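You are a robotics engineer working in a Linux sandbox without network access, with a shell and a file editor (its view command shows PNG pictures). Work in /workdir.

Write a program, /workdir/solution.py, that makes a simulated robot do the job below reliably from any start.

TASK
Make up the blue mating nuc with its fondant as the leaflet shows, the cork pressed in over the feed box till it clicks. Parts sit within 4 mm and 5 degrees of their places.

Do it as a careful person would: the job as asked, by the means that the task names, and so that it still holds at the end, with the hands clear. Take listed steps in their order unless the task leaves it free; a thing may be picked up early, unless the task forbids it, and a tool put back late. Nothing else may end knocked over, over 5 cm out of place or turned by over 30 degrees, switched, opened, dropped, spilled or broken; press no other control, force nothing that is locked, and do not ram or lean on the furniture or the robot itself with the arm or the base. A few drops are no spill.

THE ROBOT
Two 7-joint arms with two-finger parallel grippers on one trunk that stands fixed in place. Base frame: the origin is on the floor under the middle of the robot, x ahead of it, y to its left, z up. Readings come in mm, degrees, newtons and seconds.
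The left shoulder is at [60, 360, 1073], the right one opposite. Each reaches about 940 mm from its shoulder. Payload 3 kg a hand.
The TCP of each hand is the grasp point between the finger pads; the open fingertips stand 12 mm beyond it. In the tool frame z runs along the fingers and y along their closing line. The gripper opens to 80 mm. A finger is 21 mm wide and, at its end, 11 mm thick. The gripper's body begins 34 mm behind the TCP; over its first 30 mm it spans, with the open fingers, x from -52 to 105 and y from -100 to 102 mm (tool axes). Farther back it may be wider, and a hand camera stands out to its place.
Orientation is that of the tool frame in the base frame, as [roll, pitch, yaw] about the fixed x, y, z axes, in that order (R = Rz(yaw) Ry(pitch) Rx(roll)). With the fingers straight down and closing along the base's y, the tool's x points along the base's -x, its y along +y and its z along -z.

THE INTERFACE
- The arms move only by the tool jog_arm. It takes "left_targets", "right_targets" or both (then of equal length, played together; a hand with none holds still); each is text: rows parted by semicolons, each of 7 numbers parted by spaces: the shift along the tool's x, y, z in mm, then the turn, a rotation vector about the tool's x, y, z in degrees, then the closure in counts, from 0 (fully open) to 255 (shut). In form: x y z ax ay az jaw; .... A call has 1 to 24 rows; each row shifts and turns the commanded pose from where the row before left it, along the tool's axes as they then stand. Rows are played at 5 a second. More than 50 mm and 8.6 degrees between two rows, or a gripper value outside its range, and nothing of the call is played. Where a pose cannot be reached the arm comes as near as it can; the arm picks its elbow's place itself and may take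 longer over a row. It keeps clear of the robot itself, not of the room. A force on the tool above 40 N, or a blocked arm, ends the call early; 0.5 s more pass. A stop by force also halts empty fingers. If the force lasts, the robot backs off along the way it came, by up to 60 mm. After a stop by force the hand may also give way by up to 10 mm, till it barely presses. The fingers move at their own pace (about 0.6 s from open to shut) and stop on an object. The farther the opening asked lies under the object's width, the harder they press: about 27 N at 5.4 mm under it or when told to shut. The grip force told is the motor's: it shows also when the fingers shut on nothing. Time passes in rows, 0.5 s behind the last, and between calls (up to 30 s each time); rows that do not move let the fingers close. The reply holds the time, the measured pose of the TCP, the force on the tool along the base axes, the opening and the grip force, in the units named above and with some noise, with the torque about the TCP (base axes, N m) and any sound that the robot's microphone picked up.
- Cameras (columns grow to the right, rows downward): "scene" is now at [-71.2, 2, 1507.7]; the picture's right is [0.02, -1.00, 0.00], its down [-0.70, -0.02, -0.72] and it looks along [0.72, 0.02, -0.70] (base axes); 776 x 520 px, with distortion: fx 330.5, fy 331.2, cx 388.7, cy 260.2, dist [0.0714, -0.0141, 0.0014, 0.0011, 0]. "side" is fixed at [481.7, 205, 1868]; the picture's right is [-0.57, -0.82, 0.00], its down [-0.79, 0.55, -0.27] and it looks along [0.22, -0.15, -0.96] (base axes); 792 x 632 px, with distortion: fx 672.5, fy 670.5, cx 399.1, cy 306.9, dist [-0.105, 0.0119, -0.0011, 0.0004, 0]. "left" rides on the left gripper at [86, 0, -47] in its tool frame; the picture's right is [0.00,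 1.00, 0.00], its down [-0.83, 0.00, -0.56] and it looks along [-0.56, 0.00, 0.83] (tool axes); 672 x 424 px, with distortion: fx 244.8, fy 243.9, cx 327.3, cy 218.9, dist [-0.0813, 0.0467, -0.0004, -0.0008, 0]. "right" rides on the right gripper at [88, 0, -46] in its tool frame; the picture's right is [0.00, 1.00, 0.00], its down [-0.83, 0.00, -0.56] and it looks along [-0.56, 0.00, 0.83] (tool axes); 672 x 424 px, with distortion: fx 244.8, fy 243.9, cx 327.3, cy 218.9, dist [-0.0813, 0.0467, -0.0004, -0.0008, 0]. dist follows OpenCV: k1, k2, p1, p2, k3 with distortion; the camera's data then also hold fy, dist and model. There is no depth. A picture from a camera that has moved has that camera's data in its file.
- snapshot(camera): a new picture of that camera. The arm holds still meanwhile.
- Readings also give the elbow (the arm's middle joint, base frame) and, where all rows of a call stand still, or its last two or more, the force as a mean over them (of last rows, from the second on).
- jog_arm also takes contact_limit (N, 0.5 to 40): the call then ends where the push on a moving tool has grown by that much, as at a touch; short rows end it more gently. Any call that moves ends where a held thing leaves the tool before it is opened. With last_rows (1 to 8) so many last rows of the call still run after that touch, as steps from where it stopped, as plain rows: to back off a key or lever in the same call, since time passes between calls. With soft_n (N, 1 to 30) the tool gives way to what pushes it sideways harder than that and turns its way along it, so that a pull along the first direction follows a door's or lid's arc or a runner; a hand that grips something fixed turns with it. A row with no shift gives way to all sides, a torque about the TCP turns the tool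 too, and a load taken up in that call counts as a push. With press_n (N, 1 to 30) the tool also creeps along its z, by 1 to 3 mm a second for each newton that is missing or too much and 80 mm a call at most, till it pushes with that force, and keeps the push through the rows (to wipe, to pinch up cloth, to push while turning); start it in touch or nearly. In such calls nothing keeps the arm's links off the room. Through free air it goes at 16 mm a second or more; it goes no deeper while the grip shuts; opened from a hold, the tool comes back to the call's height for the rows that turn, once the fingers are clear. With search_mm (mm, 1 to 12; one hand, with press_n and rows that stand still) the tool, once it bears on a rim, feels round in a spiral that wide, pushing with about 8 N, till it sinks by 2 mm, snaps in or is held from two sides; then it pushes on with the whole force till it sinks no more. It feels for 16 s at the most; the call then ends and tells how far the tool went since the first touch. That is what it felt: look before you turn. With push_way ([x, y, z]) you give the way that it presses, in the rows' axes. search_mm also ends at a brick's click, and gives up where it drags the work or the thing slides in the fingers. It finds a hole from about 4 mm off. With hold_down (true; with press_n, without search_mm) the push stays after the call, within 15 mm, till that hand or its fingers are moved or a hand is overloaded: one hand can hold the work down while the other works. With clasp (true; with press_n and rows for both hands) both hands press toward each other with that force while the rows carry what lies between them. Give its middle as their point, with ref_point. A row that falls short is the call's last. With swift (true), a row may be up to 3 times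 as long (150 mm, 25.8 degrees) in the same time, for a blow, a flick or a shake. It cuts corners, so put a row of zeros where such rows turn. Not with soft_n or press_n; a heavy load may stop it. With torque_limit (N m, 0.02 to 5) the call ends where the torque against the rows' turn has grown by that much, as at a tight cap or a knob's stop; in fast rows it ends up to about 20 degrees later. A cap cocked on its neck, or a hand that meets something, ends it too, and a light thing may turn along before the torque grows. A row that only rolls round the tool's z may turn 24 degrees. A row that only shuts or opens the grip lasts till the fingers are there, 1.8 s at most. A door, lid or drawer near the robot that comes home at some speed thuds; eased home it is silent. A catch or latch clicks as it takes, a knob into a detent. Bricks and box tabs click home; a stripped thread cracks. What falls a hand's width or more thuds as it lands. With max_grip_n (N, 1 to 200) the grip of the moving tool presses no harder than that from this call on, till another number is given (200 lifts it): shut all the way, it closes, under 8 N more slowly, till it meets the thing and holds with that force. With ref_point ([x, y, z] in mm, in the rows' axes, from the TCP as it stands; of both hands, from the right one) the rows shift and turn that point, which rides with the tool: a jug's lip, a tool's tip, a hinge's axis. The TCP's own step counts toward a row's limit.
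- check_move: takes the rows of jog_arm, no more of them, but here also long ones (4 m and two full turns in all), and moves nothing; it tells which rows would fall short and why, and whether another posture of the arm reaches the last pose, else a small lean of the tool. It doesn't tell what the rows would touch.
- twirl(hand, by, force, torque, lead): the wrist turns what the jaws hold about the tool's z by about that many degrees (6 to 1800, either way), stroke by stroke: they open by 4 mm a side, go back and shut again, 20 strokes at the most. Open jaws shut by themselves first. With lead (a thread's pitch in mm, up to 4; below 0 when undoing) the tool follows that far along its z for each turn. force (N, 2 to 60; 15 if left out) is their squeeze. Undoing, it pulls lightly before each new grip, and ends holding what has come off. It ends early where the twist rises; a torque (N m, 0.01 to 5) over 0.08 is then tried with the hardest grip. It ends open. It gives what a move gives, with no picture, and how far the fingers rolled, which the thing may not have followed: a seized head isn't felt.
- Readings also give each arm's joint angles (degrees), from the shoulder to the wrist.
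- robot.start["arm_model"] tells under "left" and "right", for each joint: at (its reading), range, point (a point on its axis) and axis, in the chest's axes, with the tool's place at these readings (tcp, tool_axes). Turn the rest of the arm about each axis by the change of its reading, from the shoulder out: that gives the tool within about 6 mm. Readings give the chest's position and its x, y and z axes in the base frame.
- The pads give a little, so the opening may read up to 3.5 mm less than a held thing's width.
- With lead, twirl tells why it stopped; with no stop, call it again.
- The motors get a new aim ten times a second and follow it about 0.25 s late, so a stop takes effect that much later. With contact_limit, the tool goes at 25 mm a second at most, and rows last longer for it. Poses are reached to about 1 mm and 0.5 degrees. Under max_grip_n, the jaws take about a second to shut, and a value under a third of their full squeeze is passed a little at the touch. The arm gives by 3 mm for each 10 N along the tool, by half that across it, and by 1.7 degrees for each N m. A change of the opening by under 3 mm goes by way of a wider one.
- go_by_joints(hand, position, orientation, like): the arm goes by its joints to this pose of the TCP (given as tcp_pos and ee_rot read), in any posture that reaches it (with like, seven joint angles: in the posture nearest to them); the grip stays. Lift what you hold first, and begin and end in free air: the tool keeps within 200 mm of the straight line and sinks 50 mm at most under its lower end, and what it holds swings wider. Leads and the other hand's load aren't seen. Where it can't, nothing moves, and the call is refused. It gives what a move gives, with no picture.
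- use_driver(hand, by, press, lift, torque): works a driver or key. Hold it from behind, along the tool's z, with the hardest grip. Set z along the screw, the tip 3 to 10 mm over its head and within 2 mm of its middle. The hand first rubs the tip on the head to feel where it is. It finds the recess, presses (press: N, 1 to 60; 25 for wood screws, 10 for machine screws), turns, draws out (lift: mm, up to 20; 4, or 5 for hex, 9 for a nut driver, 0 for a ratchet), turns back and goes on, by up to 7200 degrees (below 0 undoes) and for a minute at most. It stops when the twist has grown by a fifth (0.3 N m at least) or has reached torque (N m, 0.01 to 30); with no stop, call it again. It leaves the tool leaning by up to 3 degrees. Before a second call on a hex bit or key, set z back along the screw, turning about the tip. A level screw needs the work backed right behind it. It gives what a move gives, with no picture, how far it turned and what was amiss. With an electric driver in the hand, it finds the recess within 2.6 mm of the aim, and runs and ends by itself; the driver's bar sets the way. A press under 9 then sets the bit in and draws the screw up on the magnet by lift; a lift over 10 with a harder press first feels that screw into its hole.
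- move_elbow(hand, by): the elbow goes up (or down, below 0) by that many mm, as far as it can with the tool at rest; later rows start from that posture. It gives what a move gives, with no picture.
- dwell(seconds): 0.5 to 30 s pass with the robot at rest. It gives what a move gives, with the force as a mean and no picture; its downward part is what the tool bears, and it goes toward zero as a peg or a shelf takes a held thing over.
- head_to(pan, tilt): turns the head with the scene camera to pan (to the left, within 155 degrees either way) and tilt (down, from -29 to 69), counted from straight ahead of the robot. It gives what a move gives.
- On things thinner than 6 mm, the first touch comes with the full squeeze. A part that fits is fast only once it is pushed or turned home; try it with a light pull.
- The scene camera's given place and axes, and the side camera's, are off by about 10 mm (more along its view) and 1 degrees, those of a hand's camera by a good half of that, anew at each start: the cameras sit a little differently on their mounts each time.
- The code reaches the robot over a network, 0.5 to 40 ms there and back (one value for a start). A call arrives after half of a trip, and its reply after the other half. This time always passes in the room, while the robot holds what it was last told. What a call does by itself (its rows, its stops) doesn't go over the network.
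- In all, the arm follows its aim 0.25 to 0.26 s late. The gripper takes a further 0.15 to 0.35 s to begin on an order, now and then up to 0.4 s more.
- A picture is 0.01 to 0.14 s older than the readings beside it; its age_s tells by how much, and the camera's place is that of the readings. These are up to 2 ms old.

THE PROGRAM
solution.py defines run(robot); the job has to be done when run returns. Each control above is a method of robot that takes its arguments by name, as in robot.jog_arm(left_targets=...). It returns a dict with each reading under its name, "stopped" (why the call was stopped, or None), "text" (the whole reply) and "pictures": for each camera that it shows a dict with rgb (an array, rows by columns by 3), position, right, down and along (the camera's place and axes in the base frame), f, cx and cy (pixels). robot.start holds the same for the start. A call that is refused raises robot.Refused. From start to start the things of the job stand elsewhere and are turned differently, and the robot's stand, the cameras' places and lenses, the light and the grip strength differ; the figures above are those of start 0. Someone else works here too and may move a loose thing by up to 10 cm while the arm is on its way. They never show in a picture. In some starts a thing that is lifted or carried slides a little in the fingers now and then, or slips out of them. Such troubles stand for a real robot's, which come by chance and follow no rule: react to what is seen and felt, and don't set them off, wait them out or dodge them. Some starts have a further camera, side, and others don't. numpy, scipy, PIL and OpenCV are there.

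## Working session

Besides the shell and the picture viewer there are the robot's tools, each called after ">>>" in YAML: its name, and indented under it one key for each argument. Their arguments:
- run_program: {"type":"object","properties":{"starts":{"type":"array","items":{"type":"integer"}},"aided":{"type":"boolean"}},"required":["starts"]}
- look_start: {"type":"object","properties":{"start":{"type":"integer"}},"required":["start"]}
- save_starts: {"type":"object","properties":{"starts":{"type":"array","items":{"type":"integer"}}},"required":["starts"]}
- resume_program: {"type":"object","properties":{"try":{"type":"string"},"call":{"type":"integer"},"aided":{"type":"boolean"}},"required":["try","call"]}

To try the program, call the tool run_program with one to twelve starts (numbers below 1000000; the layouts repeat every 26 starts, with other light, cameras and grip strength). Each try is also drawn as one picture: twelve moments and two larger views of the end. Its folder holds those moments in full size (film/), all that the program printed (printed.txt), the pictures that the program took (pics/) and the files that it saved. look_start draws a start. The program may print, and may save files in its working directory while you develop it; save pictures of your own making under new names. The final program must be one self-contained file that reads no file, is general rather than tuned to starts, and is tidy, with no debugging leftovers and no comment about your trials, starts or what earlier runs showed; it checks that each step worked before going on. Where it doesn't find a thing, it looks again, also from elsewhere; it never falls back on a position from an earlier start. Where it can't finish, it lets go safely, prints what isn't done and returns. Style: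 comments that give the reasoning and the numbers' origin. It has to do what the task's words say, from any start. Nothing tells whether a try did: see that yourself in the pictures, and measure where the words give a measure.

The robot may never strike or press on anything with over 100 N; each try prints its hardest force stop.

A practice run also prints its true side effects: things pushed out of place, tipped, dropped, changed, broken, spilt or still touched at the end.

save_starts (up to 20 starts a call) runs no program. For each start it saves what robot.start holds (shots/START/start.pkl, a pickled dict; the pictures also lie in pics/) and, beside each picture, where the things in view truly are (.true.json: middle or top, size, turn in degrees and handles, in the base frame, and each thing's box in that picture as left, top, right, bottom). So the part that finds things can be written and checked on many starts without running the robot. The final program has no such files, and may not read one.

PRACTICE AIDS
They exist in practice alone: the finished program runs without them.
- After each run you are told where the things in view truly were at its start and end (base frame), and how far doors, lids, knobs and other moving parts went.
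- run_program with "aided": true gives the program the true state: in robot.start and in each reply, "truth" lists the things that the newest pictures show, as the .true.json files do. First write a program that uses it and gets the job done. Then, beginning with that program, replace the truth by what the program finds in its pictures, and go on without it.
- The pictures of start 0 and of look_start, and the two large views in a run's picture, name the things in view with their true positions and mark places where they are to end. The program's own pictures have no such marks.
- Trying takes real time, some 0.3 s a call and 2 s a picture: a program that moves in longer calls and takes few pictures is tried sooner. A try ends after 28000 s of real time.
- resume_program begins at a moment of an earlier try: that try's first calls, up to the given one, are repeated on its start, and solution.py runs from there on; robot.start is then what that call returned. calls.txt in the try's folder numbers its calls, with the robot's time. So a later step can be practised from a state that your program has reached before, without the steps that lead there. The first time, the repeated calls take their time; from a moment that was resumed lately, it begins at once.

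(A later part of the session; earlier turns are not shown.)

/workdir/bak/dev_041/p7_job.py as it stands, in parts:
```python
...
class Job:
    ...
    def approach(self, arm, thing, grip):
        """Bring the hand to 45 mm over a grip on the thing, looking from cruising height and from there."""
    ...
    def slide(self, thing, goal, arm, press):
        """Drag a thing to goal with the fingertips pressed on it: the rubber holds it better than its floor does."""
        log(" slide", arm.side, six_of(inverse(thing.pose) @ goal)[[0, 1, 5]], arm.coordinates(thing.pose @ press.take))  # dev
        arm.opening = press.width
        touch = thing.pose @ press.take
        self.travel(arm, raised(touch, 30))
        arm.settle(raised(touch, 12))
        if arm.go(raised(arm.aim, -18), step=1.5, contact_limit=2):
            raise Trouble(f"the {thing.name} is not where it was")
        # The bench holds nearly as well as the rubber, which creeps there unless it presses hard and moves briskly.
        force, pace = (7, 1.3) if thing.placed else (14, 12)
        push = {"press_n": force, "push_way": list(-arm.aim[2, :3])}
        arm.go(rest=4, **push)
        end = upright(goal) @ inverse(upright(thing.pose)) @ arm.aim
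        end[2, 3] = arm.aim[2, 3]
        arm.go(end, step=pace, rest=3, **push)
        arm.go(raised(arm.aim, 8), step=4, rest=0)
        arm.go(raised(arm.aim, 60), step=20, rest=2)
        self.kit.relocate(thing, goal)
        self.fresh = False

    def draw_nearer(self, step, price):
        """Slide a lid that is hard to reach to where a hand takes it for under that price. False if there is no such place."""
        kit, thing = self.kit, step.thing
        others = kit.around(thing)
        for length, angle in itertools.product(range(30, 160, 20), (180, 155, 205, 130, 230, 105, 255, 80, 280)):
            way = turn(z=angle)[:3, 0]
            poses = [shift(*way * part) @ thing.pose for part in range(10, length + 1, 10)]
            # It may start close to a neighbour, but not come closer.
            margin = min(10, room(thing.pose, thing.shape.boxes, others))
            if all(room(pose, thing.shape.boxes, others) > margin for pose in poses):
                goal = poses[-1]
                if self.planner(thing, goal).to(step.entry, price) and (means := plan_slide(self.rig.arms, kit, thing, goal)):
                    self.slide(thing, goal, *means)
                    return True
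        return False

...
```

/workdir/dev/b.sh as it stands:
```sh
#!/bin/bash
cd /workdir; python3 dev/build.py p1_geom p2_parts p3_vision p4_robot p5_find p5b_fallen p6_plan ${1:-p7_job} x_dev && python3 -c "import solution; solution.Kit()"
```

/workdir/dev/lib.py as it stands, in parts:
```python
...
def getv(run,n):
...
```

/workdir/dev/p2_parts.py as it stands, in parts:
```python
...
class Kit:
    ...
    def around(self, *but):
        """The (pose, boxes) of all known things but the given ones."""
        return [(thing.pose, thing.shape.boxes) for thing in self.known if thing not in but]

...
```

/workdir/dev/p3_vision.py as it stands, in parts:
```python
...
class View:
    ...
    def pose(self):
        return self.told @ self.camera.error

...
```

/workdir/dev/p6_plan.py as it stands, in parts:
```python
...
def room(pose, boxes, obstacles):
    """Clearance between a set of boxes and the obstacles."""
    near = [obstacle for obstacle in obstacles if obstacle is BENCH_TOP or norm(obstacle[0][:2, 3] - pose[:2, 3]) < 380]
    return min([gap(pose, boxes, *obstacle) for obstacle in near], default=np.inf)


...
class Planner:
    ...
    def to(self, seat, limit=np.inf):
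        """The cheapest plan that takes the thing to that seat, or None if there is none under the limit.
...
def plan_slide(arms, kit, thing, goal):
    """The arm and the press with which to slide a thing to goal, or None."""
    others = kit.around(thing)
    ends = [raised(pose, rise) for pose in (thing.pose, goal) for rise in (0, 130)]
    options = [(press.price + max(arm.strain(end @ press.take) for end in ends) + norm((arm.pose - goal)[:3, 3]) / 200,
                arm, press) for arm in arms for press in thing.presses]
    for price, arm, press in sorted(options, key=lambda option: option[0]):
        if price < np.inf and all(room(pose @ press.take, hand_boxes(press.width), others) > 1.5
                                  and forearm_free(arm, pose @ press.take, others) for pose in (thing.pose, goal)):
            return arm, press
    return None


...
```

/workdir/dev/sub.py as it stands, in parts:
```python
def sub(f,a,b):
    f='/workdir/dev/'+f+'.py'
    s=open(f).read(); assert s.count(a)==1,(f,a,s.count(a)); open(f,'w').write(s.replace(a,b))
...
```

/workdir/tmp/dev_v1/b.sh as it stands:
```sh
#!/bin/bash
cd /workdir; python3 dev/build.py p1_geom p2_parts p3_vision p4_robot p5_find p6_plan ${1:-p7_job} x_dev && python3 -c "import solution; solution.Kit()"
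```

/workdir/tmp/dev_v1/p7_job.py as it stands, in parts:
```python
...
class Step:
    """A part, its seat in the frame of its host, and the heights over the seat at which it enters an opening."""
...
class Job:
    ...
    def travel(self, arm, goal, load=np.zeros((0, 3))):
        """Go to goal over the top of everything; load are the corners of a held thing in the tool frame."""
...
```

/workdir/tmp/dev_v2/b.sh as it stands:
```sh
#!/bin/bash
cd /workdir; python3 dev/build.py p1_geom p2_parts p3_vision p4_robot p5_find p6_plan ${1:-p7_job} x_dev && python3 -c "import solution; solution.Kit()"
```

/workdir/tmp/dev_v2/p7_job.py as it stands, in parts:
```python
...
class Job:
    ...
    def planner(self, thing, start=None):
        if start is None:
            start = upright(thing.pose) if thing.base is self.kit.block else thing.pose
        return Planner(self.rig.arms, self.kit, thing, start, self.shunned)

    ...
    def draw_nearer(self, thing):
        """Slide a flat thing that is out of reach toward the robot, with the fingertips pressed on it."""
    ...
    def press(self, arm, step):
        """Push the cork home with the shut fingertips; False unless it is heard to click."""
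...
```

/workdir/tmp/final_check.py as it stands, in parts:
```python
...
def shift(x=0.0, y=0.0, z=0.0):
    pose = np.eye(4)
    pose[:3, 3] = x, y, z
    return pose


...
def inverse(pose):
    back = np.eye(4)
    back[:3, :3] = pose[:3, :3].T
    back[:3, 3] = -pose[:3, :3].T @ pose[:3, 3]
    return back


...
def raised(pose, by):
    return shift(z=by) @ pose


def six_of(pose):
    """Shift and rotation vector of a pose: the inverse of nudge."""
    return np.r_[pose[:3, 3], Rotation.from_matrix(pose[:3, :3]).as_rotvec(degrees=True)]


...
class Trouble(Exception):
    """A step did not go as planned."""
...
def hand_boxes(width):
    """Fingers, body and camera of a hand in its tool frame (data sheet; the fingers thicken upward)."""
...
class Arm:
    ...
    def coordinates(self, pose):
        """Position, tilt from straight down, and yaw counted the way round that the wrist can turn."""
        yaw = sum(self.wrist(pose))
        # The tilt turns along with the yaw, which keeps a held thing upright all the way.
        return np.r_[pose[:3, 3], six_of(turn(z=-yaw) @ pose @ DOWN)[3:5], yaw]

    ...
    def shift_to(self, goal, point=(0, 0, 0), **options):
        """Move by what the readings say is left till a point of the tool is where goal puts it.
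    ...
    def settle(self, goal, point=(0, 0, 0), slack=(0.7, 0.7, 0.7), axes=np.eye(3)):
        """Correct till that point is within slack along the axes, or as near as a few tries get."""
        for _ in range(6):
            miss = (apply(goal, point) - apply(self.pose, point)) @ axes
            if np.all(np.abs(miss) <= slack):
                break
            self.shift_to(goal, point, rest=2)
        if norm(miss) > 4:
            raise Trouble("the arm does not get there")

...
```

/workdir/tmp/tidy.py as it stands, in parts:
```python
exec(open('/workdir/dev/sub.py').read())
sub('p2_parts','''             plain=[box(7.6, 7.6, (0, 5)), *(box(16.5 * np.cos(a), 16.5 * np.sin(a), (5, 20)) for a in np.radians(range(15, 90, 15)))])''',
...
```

```bash
cd /workdir; export OMP_NUM_THREADS=1; python3 - <<'EOF'
exec(open('/workdir/dev/sub.py').read())
sub('p7_job','''        arm.opening = press.width
        touch = thing.pose @ press.take
        self.travel(arm, raised(touch, 30))
        arm.settle(raised(touch, 12))
''','''        arm.opening = press.width
        if thing.placed:
            self.travel(arm, raised(thing.pose @ press.take, 30))
        else:
            self.approach(arm, thing, press)  # out on the bench, someone may have moved it
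        touch = thing.pose @ press.take
        arm.settle(raised(touch, 12))
''')
sub('p4_robot','''            self.shift_to(goal, point, rest=2)
        if _ > 2:''','''            if not self.shift_to(goal, point, rest=2):
                raise Trouble("the arm was stopped")
        if _ > 2:''')
sub('p6_plan','''    others = kit.around(thing)
    ends = [raised(pose, rise)''','''    # In the feed box there is hardly any room; on the bench the hand, pressing and moving briskly, strays by some mm.
    others, margin = kit.around(thing), 1.5 if thing.placed else 12
    ends = [raised(pose, rise)''')
sub('p6_plan','hand_boxes(press.width), others) > 1.5','hand_boxes(press.width), others) > margin')
EOF
bash dev/b.sh; cat > tmp/t_slide.py <<'EOF'
exec(open('dev/lib.py').read())
exec(open('dev/p7_job.py').read())
for n in (59,60):
    V,kit,th=getv('041_start204',n)
    class R: start={f'{s}_{k}':v for s in('left','right') for k,v in (('tcp_pos',[650,280*(1 if s=='left' else -1),1000]),('ee_rot',[180,0,180]))}
    job=Job(R); job.kit=kit
    job.slide=lambda thing,goal,arm,press: print('slide',six_of(inverse(thing.pose)@goal)[[0,1,5]].round(1),arm.side,arm.coordinates(thing.pose@press.take).round(),[round(room(p@press.take,hand_boxes(50),kit.around(thing)),1) for p in (thing.pose,goal)])
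    step=Step(kit.roof,kit.nuc,shift(z=111),[30,9],3)
    p=job.planner(kit.roof); plan=p.to(step.entry,60)
    print(n,six_of(kit.roof.pose).round(1),plan and plan.price,p.prices.min())
    print(job.draw_nearer(step,9))
EOF
python3 tmp/t_slide.py
```

```text
59 [948.7 472.5 740.    0.    0.  107.3] None inf
False
60 [897.9 460.3 740.    0.    0.  107.4] None inf
slide [-27.   42.1   0. ] left [ 872.  395.  788.    0.   10. -163.] [47.3, 14.5]
True
```

```bash
cd /workdir; export OMP_NUM_THREADS=1; cat > tmp/t_slide.py <<'EOF'
exec(open('dev/lib.py').read())
exec(open('dev/p7_job.py').read())
src=open('dev/p6_plan.py').read()
for m in (1.5,4,6,8,10,12):
  exec(src.replace('else 12\n    ends','else %s\n    ends'%m))
  for n in (59,60):
    V,kit,th=getv('041_start204',n)
    class R: start={f'{s}_{k}':v for s in('left','right') for k,v in (('tcp_pos',[650,280*(1 if s=='left' else -1),1000]),('ee_rot',[180,0,180]))}
    job=Job(R); job.kit=kit
    job.slide=lambda thing,goal,arm,press: print('   slide',six_of(goal)[[0,1]].round(1),arm.side,arm.coordinates(thing.pose@press.take).round(),[round(room(p@press.take,hand_boxes(50),kit.around(thing)),1) for p in (thing.pose,goal)])
    step=Step(kit.roof,kit.nuc,shift(z=111),[30,9],3)
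    print(m,n,job.draw_nearer(step,9) or ('second',job.draw_nearer(step,np.inf)))
EOF
python3 tmp/t_slide.py
```

```text
   slide [878.7 472.5] left [ 920.  406.  787.    0.   25. -163.] [69.0, 2.9]
1.5 59 ('second', True)
   slide [865.8 422. ] left [870. 394. 787.   0. -20.  17.] [4.2, 2.4]
1.5 60 True
   slide [885.2 442.9] left [ 905.  459.  787.    0.   20. -163.] [64.1, 4.7]
4 59 ('second', True)
   slide [865.8 422. ] left [ 871.  394.  788.    0.   15. -163.] [38.9, 6.8]
4 60 True
   slide [885.2 442.9] left [ 920.  406.  787.    0.   25. -163.] [69.0, 8.6]
6 59 ('second', True)
   slide [865.8 422. ] left [ 871.  394.  788.    0.   15. -163.] [38.9, 6.8]
6 60 True
   slide [885.2 442.9] left [ 920.  406.  787.    0.   25. -163.] [69.0, 8.6]
8 59 ('second', True)
   slide [865.8 422. ] left [871. 394. 788.  -0. -15.  17.] [9.2, 10.5]
8 60 True
   slide [890.8 403.5] left [ 920.  406.  787.    0.   25. -163.] [69.0, 13.8]
10 59 ('second', True)
   slide [865.8 422. ] left [ 872.  395.  788.    0.   10. -163.] [47.3, 14.5]
10 60 True
   slide [890.8 403.5] left [ 920.  406.  787.    0.   25. -163.] [69.0, 13.8]
12 59 ('second', True)
   slide [865.8 422. ] left [ 872.  395.  788.    0.   10. -163.] [47.3, 14.5]
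12 60 True
```

>>> run_program:
  starts: [204,230,256,223,224,225,226,227,228,229,231,232]

```text
start 204: the program ran to its end; ended at 1044 s after 641 calls; force stops 0; side effects: nuc roof is still touched; picture: runs/042_start204/film.png
truly, at the start (base frame, mm): mating nuc middle [639.0, 161.0, 800.0], turned -97.0 degrees; comb frame middle [673.0, 514.0, 811.0], turned -88.0 degrees; comb frame middle [674.0, 469.0, 811.0], turned -88.0 degrees; comb frame middle [675.0, 424.0, 811.0], turned -88.0 degrees; comb frame middle [677.0, 379.0, 811.0], turned -88.0 degrees; entrance gate middle [811.0, 160.0, 801.0], turned -94.0 degrees; queen excluder middle [807.0, 105.0, 799.0], turned -94.0 degrees; vent screen middle [804.0, 50.0, 780.0], turned -94.0 degrees; feed box middle [634.0, -72.0, 790.0], turned -95.0 degrees; fondant block middle [704.0, -302.0, 783.0], turned 12.0 degrees; fondant block middle [594.0, -155.0, 783.0], turned -96.0 degrees; inner cover middle [845.0, -149.0, 750.0], turned 98.0 degrees; nuc roof middle [949.0, 472.0, 769.0], turned 107.0 degrees; cork middle [609.0, -240.0, 750.0], turned 51.0 degrees; frame stand middle [675.0, 446.0, 796.0], turned -88.0 degrees
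truly, at the end (base frame, mm): mating nuc middle [638.0, 161.0, 800.0], turned -97.0 degrees; comb frame middle [635.0, 137.0, 812.0], turned -97.0 degrees; comb frame middle [640.0, 169.0, 812.0], turned -96.0 degrees; comb frame middle [643.0, 202.0, 812.0], turned -97.0 degrees; comb frame middle [647.0, 235.0, 812.0], turned -97.0 degrees; entrance gate middle [651.0, 262.0, 803.0], turned -97.0 degrees; queen excluder middle [633.0, 117.0, 805.0], turned -96.0 degrees; vent screen middle [624.0, 35.0, 824.0], turned 83.0 degrees; feed box middle [629.0, 79.0, 802.0], turned 83.0 degrees; fondant block middle [654.0, 77.0, 799.0], turned 83.0 degrees; fondant block middle [605.0, 81.0, 799.0], turned -97.0 degrees; inner cover middle [578.0, 100.0, 870.0], turned -87.0 degrees; nuc roof middle [618.0, 663.0, 1037.0], turned 90.0 degrees; cork middle [582.0, 30.0, 870.0], turned 65.0 degrees; comb honey pack middle [655.0, 820.0, 749.0], turned -85.0 degrees; frame stand middle [675.0, 446.0, 796.0], turned -88.0 degrees
Stopped: the arm does not get there.
Not in place: roof.

start 230: the program ran to its end; ended at 822 s after 501 calls; force stops 0; side effects: nuc roof is still touched; picture: runs/042_start230/film.png
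truly, at the start (base frame, mm): mating nuc middle [639.0, 161.0, 800.0], turned -97.0 degrees; comb frame middle [673.0, 514.0, 811.0], turned -88.0 degrees; comb frame middle [674.0, 469.0, 811.0], turned -88.0 degrees; comb frame middle [675.0, 424.0, 811.0], turned -88.0 degrees; comb frame middle [677.0, 379.0, 811.0], turned -88.0 degrees; entrance gate middle [811.0, 160.0, 801.0], turned -94.0 degrees; queen excluder middle [807.0, 105.0, 799.0], turned -94.0 degrees; vent screen middle [804.0, 50.0, 780.0], turned -94.0 degrees; feed box middle [634.0, -72.0, 790.0], turned -95.0 degrees; fondant block middle [704.0, -302.0, 783.0], turned 12.0 degrees; fondant block middle [594.0, -155.0, 783.0], turned -96.0 degrees; inner cover middle [845.0, -149.0, 750.0], turned 98.0 degrees; nuc roof middle [949.0, 472.0, 769.0], turned 107.0 degrees; cork middle [609.0, -240.0, 750.0], turned 51.0 degrees; frame stand middle [675.0, 446.0, 796.0], turned -88.0 degrees; slotted block middle [807.0, 103.0, 753.0], turned -94.0 degrees
truly, at the end (base frame, mm): mating nuc middle [638.0, 160.0, 800.0], turned -97.0 degrees; comb frame middle [640.0, 169.0, 812.0], turned -97.0 degrees; comb frame middle [636.0, 137.0, 812.0], turned -96.0 degrees; comb frame middle [644.0, 202.0, 812.0], turned -96.0 degrees; comb frame middle [647.0, 235.0, 812.0], turned -97.0 degrees; entrance gate middle [650.0, 261.0, 803.0], turned -97.0 degrees; queen excluder middle [634.0, 116.0, 805.0], turned -97.0 degrees; vent screen middle [624.0, 35.0, 824.0], turned 84.0 degrees; feed box middle [629.0, 79.0, 802.0], turned 84.0 degrees; fondant block middle [605.0, 82.0, 799.0], turned 84.0 degrees; fondant block middle [653.0, 75.0, 799.0], turned -97.0 degrees; inner cover middle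 [590.0, 119.0, 870.0], turned -87.0 degrees; nuc roof middle [621.0, 659.0, 1034.0], turned 90.0 degrees; cork middle [594.0, 49.0, 870.0], turned 19.0 degrees; comb honey pack middle [655.0, 820.0, 749.0], turned -85.0 degrees; frame stand middle [675.0, 446.0, 796.0], turned -88.0 degrees
Stopped: the arm does not get there.
Not in place: roof.

start 256: the program ran to its end; ended at 986 s after 587 calls; force stops 0; side effects: nuc roof is still touched; picture: runs/042_start256/film.png
truly, at the start (base frame, mm): mating nuc middle [639.0, 161.0, 800.0], turned -97.0 degrees; comb frame middle [673.0, 514.0, 811.0], turned -88.0 degrees; comb frame middle [674.0, 469.0, 811.0], turned -88.0 degrees; comb frame middle [675.0, 424.0, 811.0], turned -88.0 degrees; comb frame middle [677.0, 379.0, 811.0], turned -88.0 degrees; entrance gate middle [811.0, 160.0, 801.0], turned -94.0 degrees; queen excluder middle [807.0, 105.0, 799.0], turned -94.0 degrees; vent screen middle [804.0, 50.0, 780.0], turned -94.0 degrees; feed box middle [634.0, -72.0, 790.0], turned -95.0 degrees; fondant block middle [704.0, -302.0, 783.0], turned 12.0 degrees; fondant block middle [594.0, -155.0, 783.0], turned -96.0 degrees; inner cover middle [845.0, -149.0, 750.0], turned 98.0 degrees; nuc roof middle [949.0, 472.0, 769.0], turned 107.0 degrees; cork middle [609.0, -240.0, 750.0], turned 51.0 degrees; frame stand middle [675.0, 446.0, 796.0], turned -88.0 degrees; slotted block middle [807.0, 103.0, 753.0], turned -94.0 degrees
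truly, at the end (base frame, mm): mating nuc middle [638.0, 161.0, 800.0], turned -97.0 degrees; comb frame middle [639.0, 170.0, 812.0], turned -97.0 degrees; comb frame middle [635.0, 137.0, 812.0], turned -97.0 degrees; comb frame middle [643.0, 202.0, 812.0], turned -96.0 degrees; comb frame middle [647.0, 235.0, 812.0], turned -97.0 degrees; entrance gate middle [651.0, 262.0, 803.0], turned -97.0 degrees; queen excluder middle [634.0, 116.0, 805.0], turned -97.0 degrees; vent screen middle [625.0, 35.0, 824.0], turned 83.0 degrees; feed box middle [629.0, 80.0, 802.0], turned -97.0 degrees; fondant block middle [606.0, 82.0, 799.0], turned 83.0 degrees; fondant block middle [653.0, 76.0, 799.0], turned -97.0 degrees; inner cover middle [580.0, 100.0, 870.0], turned -86.0 degrees; nuc roof middle [620.0, 660.0, 1038.0], turned 90.0 degrees; cork middle [585.0, 31.0, 870.0], turned 116.0 degrees; comb honey pack middle [655.0, 820.0, 749.0], turned -85.0 degrees; frame stand middle [675.0, 446.0, 796.0], turned -88.0 degrees
Stopped: the arm does not get there.
Not in place: roof.

start 223: the program ran to its end; ended at 620 s after 400 calls; force stops 0; side effects: none; picture: runs/042_start223/film.png
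truly, at the start (base frame, mm): mating nuc middle [646.0, 91.0, 800.0], turned -88.0 degrees; comb frame middle [647.0, 462.0, 811.0], turned -96.0 degrees; comb frame middle [642.0, 417.0, 811.0], turned -96.0 degrees; comb frame middle [637.0, 372.0, 811.0], turned -96.0 degrees; comb frame middle [632.0, 327.0, 811.0], turned -96.0 degrees; entrance gate middle [821.0, 130.0, 801.0], turned -83.0 degrees; queen excluder middle [827.0, 75.0, 799.0], turned -83.0 degrees; vent screen middle [834.0, 20.0, 780.0], turned -83.0 degrees; feed box middle [617.0, -117.0, 790.0], turned -95.0 degrees; fondant block middle [590.0, -209.0, 783.0], turned -178.0 degrees; fondant block middle [668.0, -282.0, 783.0], turned 179.0 degrees; inner cover middle [820.0, -218.0, 750.0], turned -105.0 degrees; nuc roof middle [841.0, 370.0, 769.0], turned -87.0 degrees; cork middle [598.0, -327.0, 750.0], turned 167.0 degrees; frame stand middle [640.0, 394.0, 796.0], turned -96.0 degrees
truly, at the end (base frame, mm): mating nuc middle [647.0, 90.0, 800.0], turned -88.0 degrees; comb frame middle [647.0, 99.0, 812.0], turned 92.0 degrees; comb frame middle [644.0, 166.0, 812.0], turned 92.0 degrees; comb frame middle [645.0, 132.0, 812.0], turned 92.0 degrees; comb frame middle [648.0, 67.0, 812.0], turned -88.0 degrees; entrance gate middle [644.0, 192.0, 803.0], turned -88.0 degrees; queen excluder middle [648.0, 47.0, 805.0], turned -88.0 degrees; vent screen middle [650.0, -35.0, 824.0], turned -88.0 degrees; feed box middle [649.0, 8.0, 802.0], turned -88.0 degrees; fondant block middle [672.0, 11.0, 799.0], turned 92.0 degrees; fondant block middle [626.0, 10.0, 799.0], turned -89.0 degrees; inner cover middle [647.0, 78.0, 870.0], turned -88.0 degrees; nuc roof middle [647.0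, 79.0, 880.0], turned -88.0 degrees; cork middle [649.0, 8.0, 869.0], turned -149.0 degrees; comb honey pack middle [655.0, 770.0, 749.0], turned -85.0 degrees; frame stand middle [640.0, 394.0, 796.0], turned -96.0 degrees
The nuc is made up.

start 224: the program ran to its end; ended at 691 s after 398 calls; force stops 0; side effects: none; picture: runs/042_start224/film.png
truly, at the start (base frame, mm): mating nuc middle [649.0, 66.0, 800.0], turned -89.0 degrees; comb frame middle [657.0, 423.0, 811.0], turned -88.0 degrees; comb frame middle [659.0, 378.0, 811.0], turned -88.0 degrees; comb frame middle [660.0, 333.0, 811.0], turned -88.0 degrees; comb frame middle [662.0, 288.0, 811.0], turned -88.0 degrees; entrance gate middle [827.0, 95.0, 801.0], turned -86.0 degrees; queen excluder middle [831.0, 40.0, 799.0], turned -86.0 degrees; vent screen middle [835.0, -16.0, 780.0], turned -86.0 degrees; feed box middle [597.0, -184.0, 790.0], turned -97.0 degrees; fondant block middle [599.0, -287.0, 783.0], turned -41.0 degrees; fondant block middle [705.0, -183.0, 783.0], turned 64.0 degrees; inner cover middle [839.0, -257.0, 750.0], turned -87.0 degrees; nuc roof middle [838.0, 291.0, 769.0], turned -88.0 degrees; cork middle [719.0, -338.0, 750.0], turned -145.0 degrees; frame stand middle [660.0, 356.0, 796.0], turned -88.0 degrees; slotted block middle [831.0, 38.0, 753.0], turned -86.0 degrees
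truly, at the end (base frame, mm): mating nuc middle [649.0, 65.0, 800.0], turned -89.0 degrees; comb frame middle [648.0, 107.0, 812.0], turned 91.0 degrees; comb frame middle [647.0, 141.0, 812.0], turned 90.0 degrees; comb frame middle [650.0, 75.0, 812.0], turned 91.0 degrees; comb frame middle [648.0, 42.0, 812.0], turned 91.0 degrees; entrance gate middle [649.0, 167.0, 803.0], turned 91.0 degrees; queen excluder middle [650.0, 22.0, 805.0], turned -89.0 degrees; vent screen middle [651.0, -60.0, 824.0], turned 91.0 degrees; feed box middle [649.0, -17.0, 802.0], turned 91.0 degrees; fondant block middle [674.0, -16.0, 799.0], turned 91.0 degrees; fondant block middle [627.0, -17.0, 799.0], turned 91.0 degrees; inner cover middle [649.0, 54.0, 870.0], turned -89.0 degrees; nuc roof middle [648.0, 54.0, 880.0], turned -89.0 degrees; cork middle [650.0, -16.0, 869.0], turned 25.0 degrees; comb honey pack middle [655.0, 720.0, 749.0], turned -85.0 degrees; brown gift box right inner wall middle [690.0, 853.0, 741.0], turned to -0.0 degrees (shut 90.0, open 0.0)
truly, parts that move: brown gift box right inner wall turns from 90 (shut) to 0 (open) degrees: -0 at the start, -0 to -0 on the way, -0 at the end
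The nuc is made up.

start 225: the program ran to its end; ended at 603 s after 372 calls; force stops 0; side effects: none; picture: runs/042_start225/film.png
truly, at the start (base frame, mm): mating nuc middle [628.0, 28.0, 800.0], turned -80.0 degrees; comb frame middle [643.0, 379.0, 811.0], turned -96.0 degrees; comb frame middle [638.0, 334.0, 811.0], turned -96.0 degrees; comb frame middle [633.0, 290.0, 811.0], turned -96.0 degrees; comb frame middle [628.0, 245.0, 811.0], turned -96.0 degrees; entrance gate middle [811.0, 70.0, 801.0], turned -101.0 degrees; queen excluder middle [800.0, 16.0, 799.0], turned -101.0 degrees; vent screen middle [789.0, -38.0, 780.0], turned -101.0 degrees; feed box middle [665.0, -197.0, 790.0], turned -100.0 degrees; fondant block middle [693.0, -308.0, 783.0], turned -101.0 degrees; fondant block middle [783.0, -420.0, 783.0], turned 169.0 degrees; inner cover middle [836.0, -222.0, 750.0], turned -88.0 degrees; nuc roof middle [826.0, 274.0, 769.0], turned -94.0 degrees; cork middle [686.0, -428.0, 750.0], turned 38.0 degrees; frame stand middle [635.0, 312.0, 796.0], turned -96.0 degrees; slotted block middle [800.0, 14.0, 753.0], turned -101.0 degrees
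truly, at the end (base frame, mm): mating nuc middle [628.0, 28.0, 800.0], turned -80.0 degrees; comb frame middle [614.0, 101.0, 812.0], turned -80.0 degrees; comb frame middle [625.0, 36.0, 812.0], turned -80.0 degrees; comb frame middle [620.0, 69.0, 812.0], turned -80.0 degrees; comb frame middle [633.0, 4.0, 812.0], turned 100.0 degrees; entrance gate middle [610.0, 129.0, 803.0], turned 100.0 degrees; queen excluder middle [635.0, -16.0, 805.0], turned -80.0 degrees; vent screen middle [650.0, -96.0, 824.0], turned 100.0 degrees; feed box middle [642.0, -52.0, 802.0], turned -80.0 degrees; fondant block middle [619.0, -56.0, 799.0], turned -79.0 degrees; fondant block middle [666.0, -48.0, 799.0], turned -79.0 degrees; inner cover middle [630.0, 16.0, 870.0], turned -80.0 degrees; nuc roof middle [629.0, 16.0, 880.0], turned -80.0 degrees; comb honey pack middle [655.0, 720.0, 749.0], turned -85.0 degrees; brown gift box right inner wall middle [690.0, 853.0, 741.0], turned to -0.0 degrees (shut 90.0, open 0.0); brown gift box right wall top middle [690.0, 884.0, 741.0], turned to -0.0 degrees (shut 90.0, open 0.0)
truly, parts that move: brown gift box right inner wall turns from 90 (shut) to 0 (open) degrees: -0 at the start, -0 to -0 on the way, -0 at the end; brown gift box right wall top turns from 90 (shut) to 0 (open) degrees: -0 at the start, -0 to -0 on the way, -0 at the end
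The nuc is made up.

start 226: the program ran to its end; ended at 596 s after 368 calls; force stops 0; side effects: none; picture: runs/042_start226/film.png
truly, at the start (base frame, mm): mating nuc middle [660.0, 33.0, 800.0], turned -87.0 degrees; comb frame middle [644.0, 365.0, 811.0], turned -95.0 degrees; comb frame middle [640.0, 320.0, 811.0], turned -95.0 degrees; comb frame middle [635.0, 275.0, 811.0], turned -95.0 degrees; comb frame middle [631.0, 230.0, 811.0], turned -95.0 degrees; entrance gate middle [887.0, 91.0, 801.0], turned -109.0 degrees; queen excluder middle [869.0, 39.0, 799.0], turned -109.0 degrees; vent screen middle [851.0, -14.0, 780.0], turned -109.0 degrees; feed box middle [674.0, -185.0, 790.0], turned -94.0 degrees; fondant block middle [649.0, -272.0, 783.0], turned -177.0 degrees; fondant block middle [657.0, -445.0, 783.0], turned 55.0 degrees; inner cover middle [849.0, -235.0, 750.0], turned -79.0 degrees; nuc roof middle [848.0, 291.0, 769.0], turned -94.0 degrees; cork middle [639.0, -342.0, 750.0], turned -177.0 degrees; frame stand middle [637.0, 298.0, 796.0], turned -95.0 degrees
truly, at the end (base frame, mm): mating nuc middle [661.0, 33.0, 800.0], turned -87.0 degrees; comb frame middle [657.0, 108.0, 812.0], turned 93.0 degrees; comb frame middle [662.0, 10.0, 812.0], turned 93.0 degrees; comb frame middle [661.0, 41.0, 812.0], turned 93.0 degrees; comb frame middle [658.0, 75.0, 812.0], turned 93.0 degrees; entrance gate middle [655.0, 135.0, 803.0], turned -87.0 degrees; queen excluder middle [662.0, -11.0, 805.0], turned -87.0 degrees; vent screen middle [668.0, -93.0, 824.0], turned -87.0 degrees; feed box middle [666.0, -48.0, 802.0], turned -87.0 degrees; fondant block middle [690.0, -46.0, 799.0],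 turned -87.0 degrees; fondant block middle [641.0, -50.0, 799.0], turned 93.0 degrees; inner cover middle [661.0, 21.0, 870.0], turned -87.0 degrees; nuc roof middle [662.0, 20.0, 880.0], turned -87.0 degrees; cork middle [665.0, -49.0, 869.0], turned 56.0 degrees; comb honey pack middle [655.0, 720.0, 749.0], turned -85.0 degrees; brown gift box right inner wall middle [690.0, 853.0, 741.0], turned to -0.0 degrees (shut 90.0, open 0.0)
truly, parts that move: brown gift box right inner wall turns from 90 (shut) to 0 (open) degrees: -0 at the start, -0 to -0 on the way, -0 at the end
The nuc is made up.

start 227: the program ran to its end; ended at 675 s after 395 calls; force stops 0; side effects: none; picture: runs/042_start227/film.png
truly, at the start (base frame, mm): mating nuc middle [661.0, 53.0, 800.0], turned -88.0 degrees; comb frame middle [650.0, 416.0, 811.0], turned -100.0 degrees; comb frame middle [643.0, 372.0, 811.0], turned -100.0 degrees; comb frame middle [635.0, 328.0, 811.0], turned -100.0 degrees; comb frame middle [627.0, 283.0, 811.0], turned -100.0 degrees; entrance gate middle [819.0, 60.0, 801.0], turned -89.0 degrees; queen excluder middle [821.0, 5.0, 799.0], turned -89.0 degrees; vent screen middle [822.0, -51.0, 780.0], turned -89.0 degrees; feed box middle [615.0, -162.0, 790.0], turned -104.0 degrees; fondant block middle [661.0, -257.0, 783.0], turned 14.0 degrees; fondant block middle [675.0, -383.0, 783.0], turned -28.0 degrees; inner cover middle [823.0, -273.0, 750.0], turned -92.0 degrees; nuc roof middle [844.0, 259.0, 769.0], turned -88.0 degrees; cork middle [597.0, -352.0, 750.0], turned 78.0 degrees; frame stand middle [639.0, 350.0, 796.0], turned -100.0 degrees; slotted block middle [821.0, 3.0, 753.0], turned -89.0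 degrees
truly, at the end (base frame, mm): mating nuc middle [661.0, 53.0, 800.0], turned -88.0 degrees; comb frame middle [659.0, 95.0, 812.0], turned -88.0 degrees; comb frame middle [658.0, 127.0, 812.0], turned -88.0 degrees; comb frame middle [661.0, 62.0, 812.0], turned 92.0 degrees; comb frame middle [662.0, 29.0, 812.0], turned -87.0 degrees; entrance gate middle [658.0, 155.0, 803.0], turned 92.0 degrees; queen excluder middle [662.0, 9.0, 805.0], turned -88.0 degrees; vent screen middle [667.0, -73.0, 824.0], turned 93.0 degrees; feed box middle [665.0, -29.0, 802.0], turned 93.0 degrees; fondant block middle [640.0, -29.0, 799.0], turned 92.0 degrees; fondant block middle [689.0, -28.0, 799.0], turned 93.0 degrees; inner cover middle [662.0, 41.0, 870.0], turned -88.0 degrees; nuc roof middle [661.0, 40.0, 880.0], turned -88.0 degrees; cork middle [664.0, -29.0, 869.0], turned 50.0 degrees; comb honey pack middle [655.0, 720.0, 749.0], turned -85.0 degrees; brown gift box right inner wall middle [690.0, 853.0, 741.0], turned to -0.0 degrees (shut 90.0, open 0.0)
truly, parts that move: brown gift box right inner wall turns from 90 (shut) to 0 (open) degrees: -0 at the start, -0 to -0 on the way, -0 at the end
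The nuc is made up.

start 228: the program ran to its end; ended at 692 s after 425 calls; force stops 0; side effects: none; picture: runs/042_start228/film.png
truly, at the start (base frame, mm): mating nuc middle [658.0, 20.0, 800.0], turned -89.0 degrees; comb frame middle [644.0, 341.0, 811.0], turned -83.0 degrees; comb frame middle [649.0, 296.0, 811.0], turned -83.0 degrees; comb frame middle [654.0, 251.0, 811.0], turned -83.0 degrees; comb frame middle [659.0, 207.0, 811.0], turned -83.0 degrees; entrance gate middle [803.0, 81.0, 801.0], turned -64.0 degrees; queen excluder middle [827.0, 31.0, 799.0], turned -64.0 degrees; vent screen middle [852.0, -19.0, 780.0], turned -64.0 degrees; feed box middle [610.0, -238.0, 790.0], turned -4.0 degrees; fondant block middle [600.0, -361.0, 783.0], turned 169.0 degrees; fondant block middle [737.0, -235.0, 783.0], turned 15.0 degrees; inner cover middle [875.0, -222.0, 750.0], turned -81.0 degrees; nuc roof middle [849.0, 328.0, 769.0], turned -88.0 degrees; cork middle [718.0, -422.0, 750.0], turned 120.0 degrees; frame stand middle [652.0, 274.0, 796.0], turned -83.0 degrees
truly, at the end (base frame, mm): mating nuc middle [658.0, 19.0, 800.0], turned -89.0 degrees; comb frame middle [658.0, 61.0, 812.0], turned 90.0 degrees; comb frame middle [658.0, 28.0, 812.0], turned 91.0 degrees; comb frame middle [658.0, -5.0, 812.0], turned 91.0 degrees; comb frame middle [656.0, 95.0, 812.0], turned -89.0 degrees; entrance gate middle [657.0, 121.0, 803.0], turned -89.0 degrees; queen excluder middle [657.0, -26.0, 805.0], turned -89.0 degrees; vent screen middle [659.0, -106.0, 824.0], turned -90.0 degrees; feed box middle [658.0, -63.0, 802.0], turned -89.0 degrees; fondant block middle [681.0, -61.0, 799.0], turned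 -90.0 degrees; fondant block middle [635.0, -62.0, 799.0], turned 90.0 degrees; inner cover middle [658.0, 8.0, 870.0], turned -89.0 degrees; nuc roof middle [658.0, 7.0, 880.0], turned -89.0 degrees; cork middle [659.0, -62.0, 869.0], turned 1.0 degrees; comb honey pack middle [655.0, 720.0, 749.0], turned -85.0 degrees; brown gift box right inner wall middle [690.0, 853.0, 741.0], turned to -0.0 degrees (shut 90.0, open 0.0)
truly, parts that move: brown gift box right inner wall turns from 90 (shut) to 0 (open) degrees: -0 at the start, -0 to -0 on the way, -0 at the end
The nuc is made up.

start 229: the program ran to its end; ended at 598 s after 367 calls; force stops 0; side effects: none; picture: runs/042_start229/film.png
truly, at the start (base frame, mm): mating nuc middle [650.0, 62.0, 800.0], turned -94.0 degrees; comb frame middle [629.0, 421.0, 811.0], turned -76.0 degrees; comb frame middle [640.0, 378.0, 811.0], turned -76.0 degrees; comb frame middle [650.0, 334.0, 811.0], turned -76.0 degrees; comb frame middle [661.0, 290.0, 811.0], turned -76.0 degrees; entrance gate middle [816.0, 77.0, 801.0], turned -67.0 degrees; queen excluder middle [837.0, 26.0, 799.0], turned -67.0 degrees; vent screen middle [859.0, -25.0, 780.0], turned -67.0 degrees; feed box middle [619.0, -175.0, 790.0], turned -167.0 degrees; fondant block middle [735.0, -422.0, 783.0], turned 165.0 degrees; fondant block middle [716.0, -215.0, 783.0], turned -114.0 degrees; inner cover middle [832.0, -234.0, 750.0], turned -90.0 degrees; nuc roof middle [839.0, 292.0, 769.0], turned -90.0 degrees; cork middle [606.0, -307.0, 750.0], turned 24.0 degrees; frame stand middle [645.0, 356.0, 796.0], turned -76.0 degrees
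truly, at the end (base frame, mm): mating nuc middle [650.0, 61.0, 800.0], turned -94.0 degrees; comb frame middle [651.0, 71.0, 812.0], turned -94.0 degrees; comb frame middle [656.0, 136.0, 812.0], turned 86.0 degrees; comb frame middle [653.0, 103.0, 812.0], turned -93.0 degrees; comb frame middle [650.0, 37.0, 812.0], turned 86.0 degrees; entrance gate middle [658.0, 163.0, 803.0], turned 86.0 degrees; queen excluder middle [648.0, 17.0, 805.0], turned 86.0 degrees; vent screen middle [642.0, -65.0, 824.0], turned -94.0 degrees; feed box middle [644.0, -19.0, 802.0], turned -94.0 degrees; fondant block middle [667.0, -21.0, 799.0], turned -93.0 degrees; fondant block middle [621.0, -18.0, 799.0], turned -93.0 degrees; inner cover middle [650.0, 50.0, 870.0], turned -94.0 degrees; nuc roof middle [649.0, 48.0, 880.0], turned -94.0 degrees; cork middle [645.0, -20.0, 869.0], turned 89.0 degrees; comb honey pack middle [655.0, 720.0, 749.0], turned -85.0 degrees; brown gift box right inner wall middle [690.0, 853.0, 741.0], turned to -0.0 degrees (shut 90.0, open 0.0)
truly, parts that move: brown gift box right inner wall turns from 90 (shut) to 0 (open) degrees: -0 at the start, -0 to -0 on the way, -0 at the end
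The nuc is made up.

start 231: the program ran to its end; ended at 616 s after 371 calls; force stops 0; side effects: none; picture: runs/042_start231/film.png
truly, at the start (base frame, mm): mating nuc middle [645.0, -32.0, 800.0], turned -92.0 degrees; comb frame middle [651.0, 291.0, 811.0], turned -86.0 degrees; comb frame middle [654.0, 246.0, 811.0], turned -86.0 degrees; comb frame middle [658.0, 202.0, 811.0], turned -86.0 degrees; comb frame middle [661.0, 157.0, 811.0], turned -86.0 degrees; entrance gate middle [841.0, -1.0, 801.0], turned -104.0 degrees; queen excluder middle [828.0, -54.0, 799.0], turned -104.0 degrees; vent screen middle [815.0, -108.0, 780.0], turned -104.0 degrees; feed box middle [616.0, -255.0, 790.0], turned 25.0 degrees; fondant block middle [728.0, -304.0, 783.0], turned 29.0 degrees; fondant block middle [611.0, -384.0, 783.0], turned -44.0 degrees; inner cover middle [852.0, -376.0, 750.0], turned 92.0 degrees; nuc roof middle [845.0, 216.0, 769.0], turned -83.0 degrees; cork middle [723.0, -519.0, 750.0], turned -19.0 degrees; frame stand middle [656.0, 224.0, 796.0], turned -86.0 degrees; slotted block middle [828.0, -56.0, 753.0], turned -104.0 degrees
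truly, at the end (base frame, mm): mating nuc middle [646.0, -33.0, 800.0], turned -92.0 degrees; comb frame middle [646.0, -23.0, 812.0], turned -92.0 degrees; comb frame middle [645.0, -57.0, 812.0], turned 88.0 degrees; comb frame middle [649.0, 43.0, 812.0], turned 88.0 degrees; comb frame middle [648.0, 10.0, 812.0], turned -92.0 degrees; entrance gate middle [650.0, 70.0, 803.0], turned 88.0 degrees; queen excluder middle [644.0, -77.0, 805.0], turned -92.0 degrees; vent screen middle [643.0, -158.0, 824.0], turned -92.0 degrees; feed box middle [644.0, -115.0, 802.0], turned 88.0 degrees; fondant block middle [620.0, -113.0, 799.0], turned 88.0 degrees; fondant block middle [667.0, -115.0, 799.0], turned 89.0 degrees; inner cover middle [645.0, -44.0, 870.0], turned -92.0 degrees; nuc roof middle [644.0, -45.0, 880.0], turned -92.0 degrees; cork middle [643.0, -114.0, 869.0], turned -141.0 degrees; comb honey pack middle [655.0, 620.0, 749.0], turned -85.0 degrees; brown gift box right inner wall middle [690.0, 753.0, 741.0], turned to -0.0 degrees (shut 90.0, open 0.0)
truly, parts that move: brown gift box right inner wall turns from 90 (shut) to 0 (open) degrees: -0 at the start, -0 to -0 on the way, -0 at the end
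The nuc is made up.

start 232: the program ran to its end; ended at 687 s after 424 calls; force stops 0; side effects: none; picture: runs/042_start232/film.png
truly, at the start (base frame, mm): mating nuc middle [625.0, 152.0, 800.0], turned -91.0 degrees; comb frame middle [634.0, 500.0, 811.0], turned -79.0 degrees; comb frame middle [642.0, 455.0, 811.0], turned -79.0 degrees; comb frame middle [651.0, 411.0, 811.0], turned -79.0 degrees; comb frame middle [660.0, 367.0, 811.0], turned -79.0 degrees; entrance gate middle [801.0, 144.0, 801.0], turned -93.0 degrees; queen excluder middle [798.0, 89.0, 799.0], turned -93.0 degrees; vent screen middle [795.0, 34.0, 780.0], turned -93.0 degrees; feed box middle [654.0, -56.0, 790.0], turned -81.0 degrees; fondant block middle [592.0, -172.0, 783.0], turned 40.0 degrees; fondant block middle [684.0, -154.0, 783.0], turned 18.0 degrees; inner cover middle [840.0, -176.0, 750.0], turned 71.0 degrees; nuc roof middle [868.0, 328.0, 769.0], turned -87.0 degrees; cork middle [670.0, -226.0, 750.0], turned -2.0 degrees; slotted block middle [798.0, 87.0, 753.0], turned -93.0 degrees
truly, at the end (base frame, mm): mating nuc middle [625.0, 150.0, 800.0], turned -90.0 degrees; comb frame middle [624.0, 126.0, 812.0], turned 90.0 degrees; comb frame middle [625.0, 159.0, 812.0], turned 90.0 degrees; comb frame middle [625.0, 192.0, 812.0], turned 90.0 degrees; comb frame middle [624.0, 225.0, 812.0], turned -90.0 degrees; entrance gate middle [625.0, 252.0, 803.0], turned -90.0 degrees; queen excluder middle [625.0, 106.0, 805.0], turned 90.0 degrees; vent screen middle [624.0, 24.0, 824.0], turned 90.0 degrees; feed box middle [624.0, 68.0, 802.0], turned -90.0 degrees; fondant block middle [647.0, 68.0, 799.0], turned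 90.0 degrees; fondant block middle [602.0, 70.0, 799.0], turned 89.0 degrees; inner cover middle [624.0, 138.0, 870.0], turned -90.0 degrees; nuc roof middle [623.0, 137.0, 880.0], turned -91.0 degrees; cork middle [624.0, 68.0, 869.0], turned 78.0 degrees; comb honey pack middle [655.0, 820.0, 749.0], turned -85.0 degrees; frame stand middle [647.0, 433.0, 796.0], turned -79.0 degrees
The nuc is made up.
```

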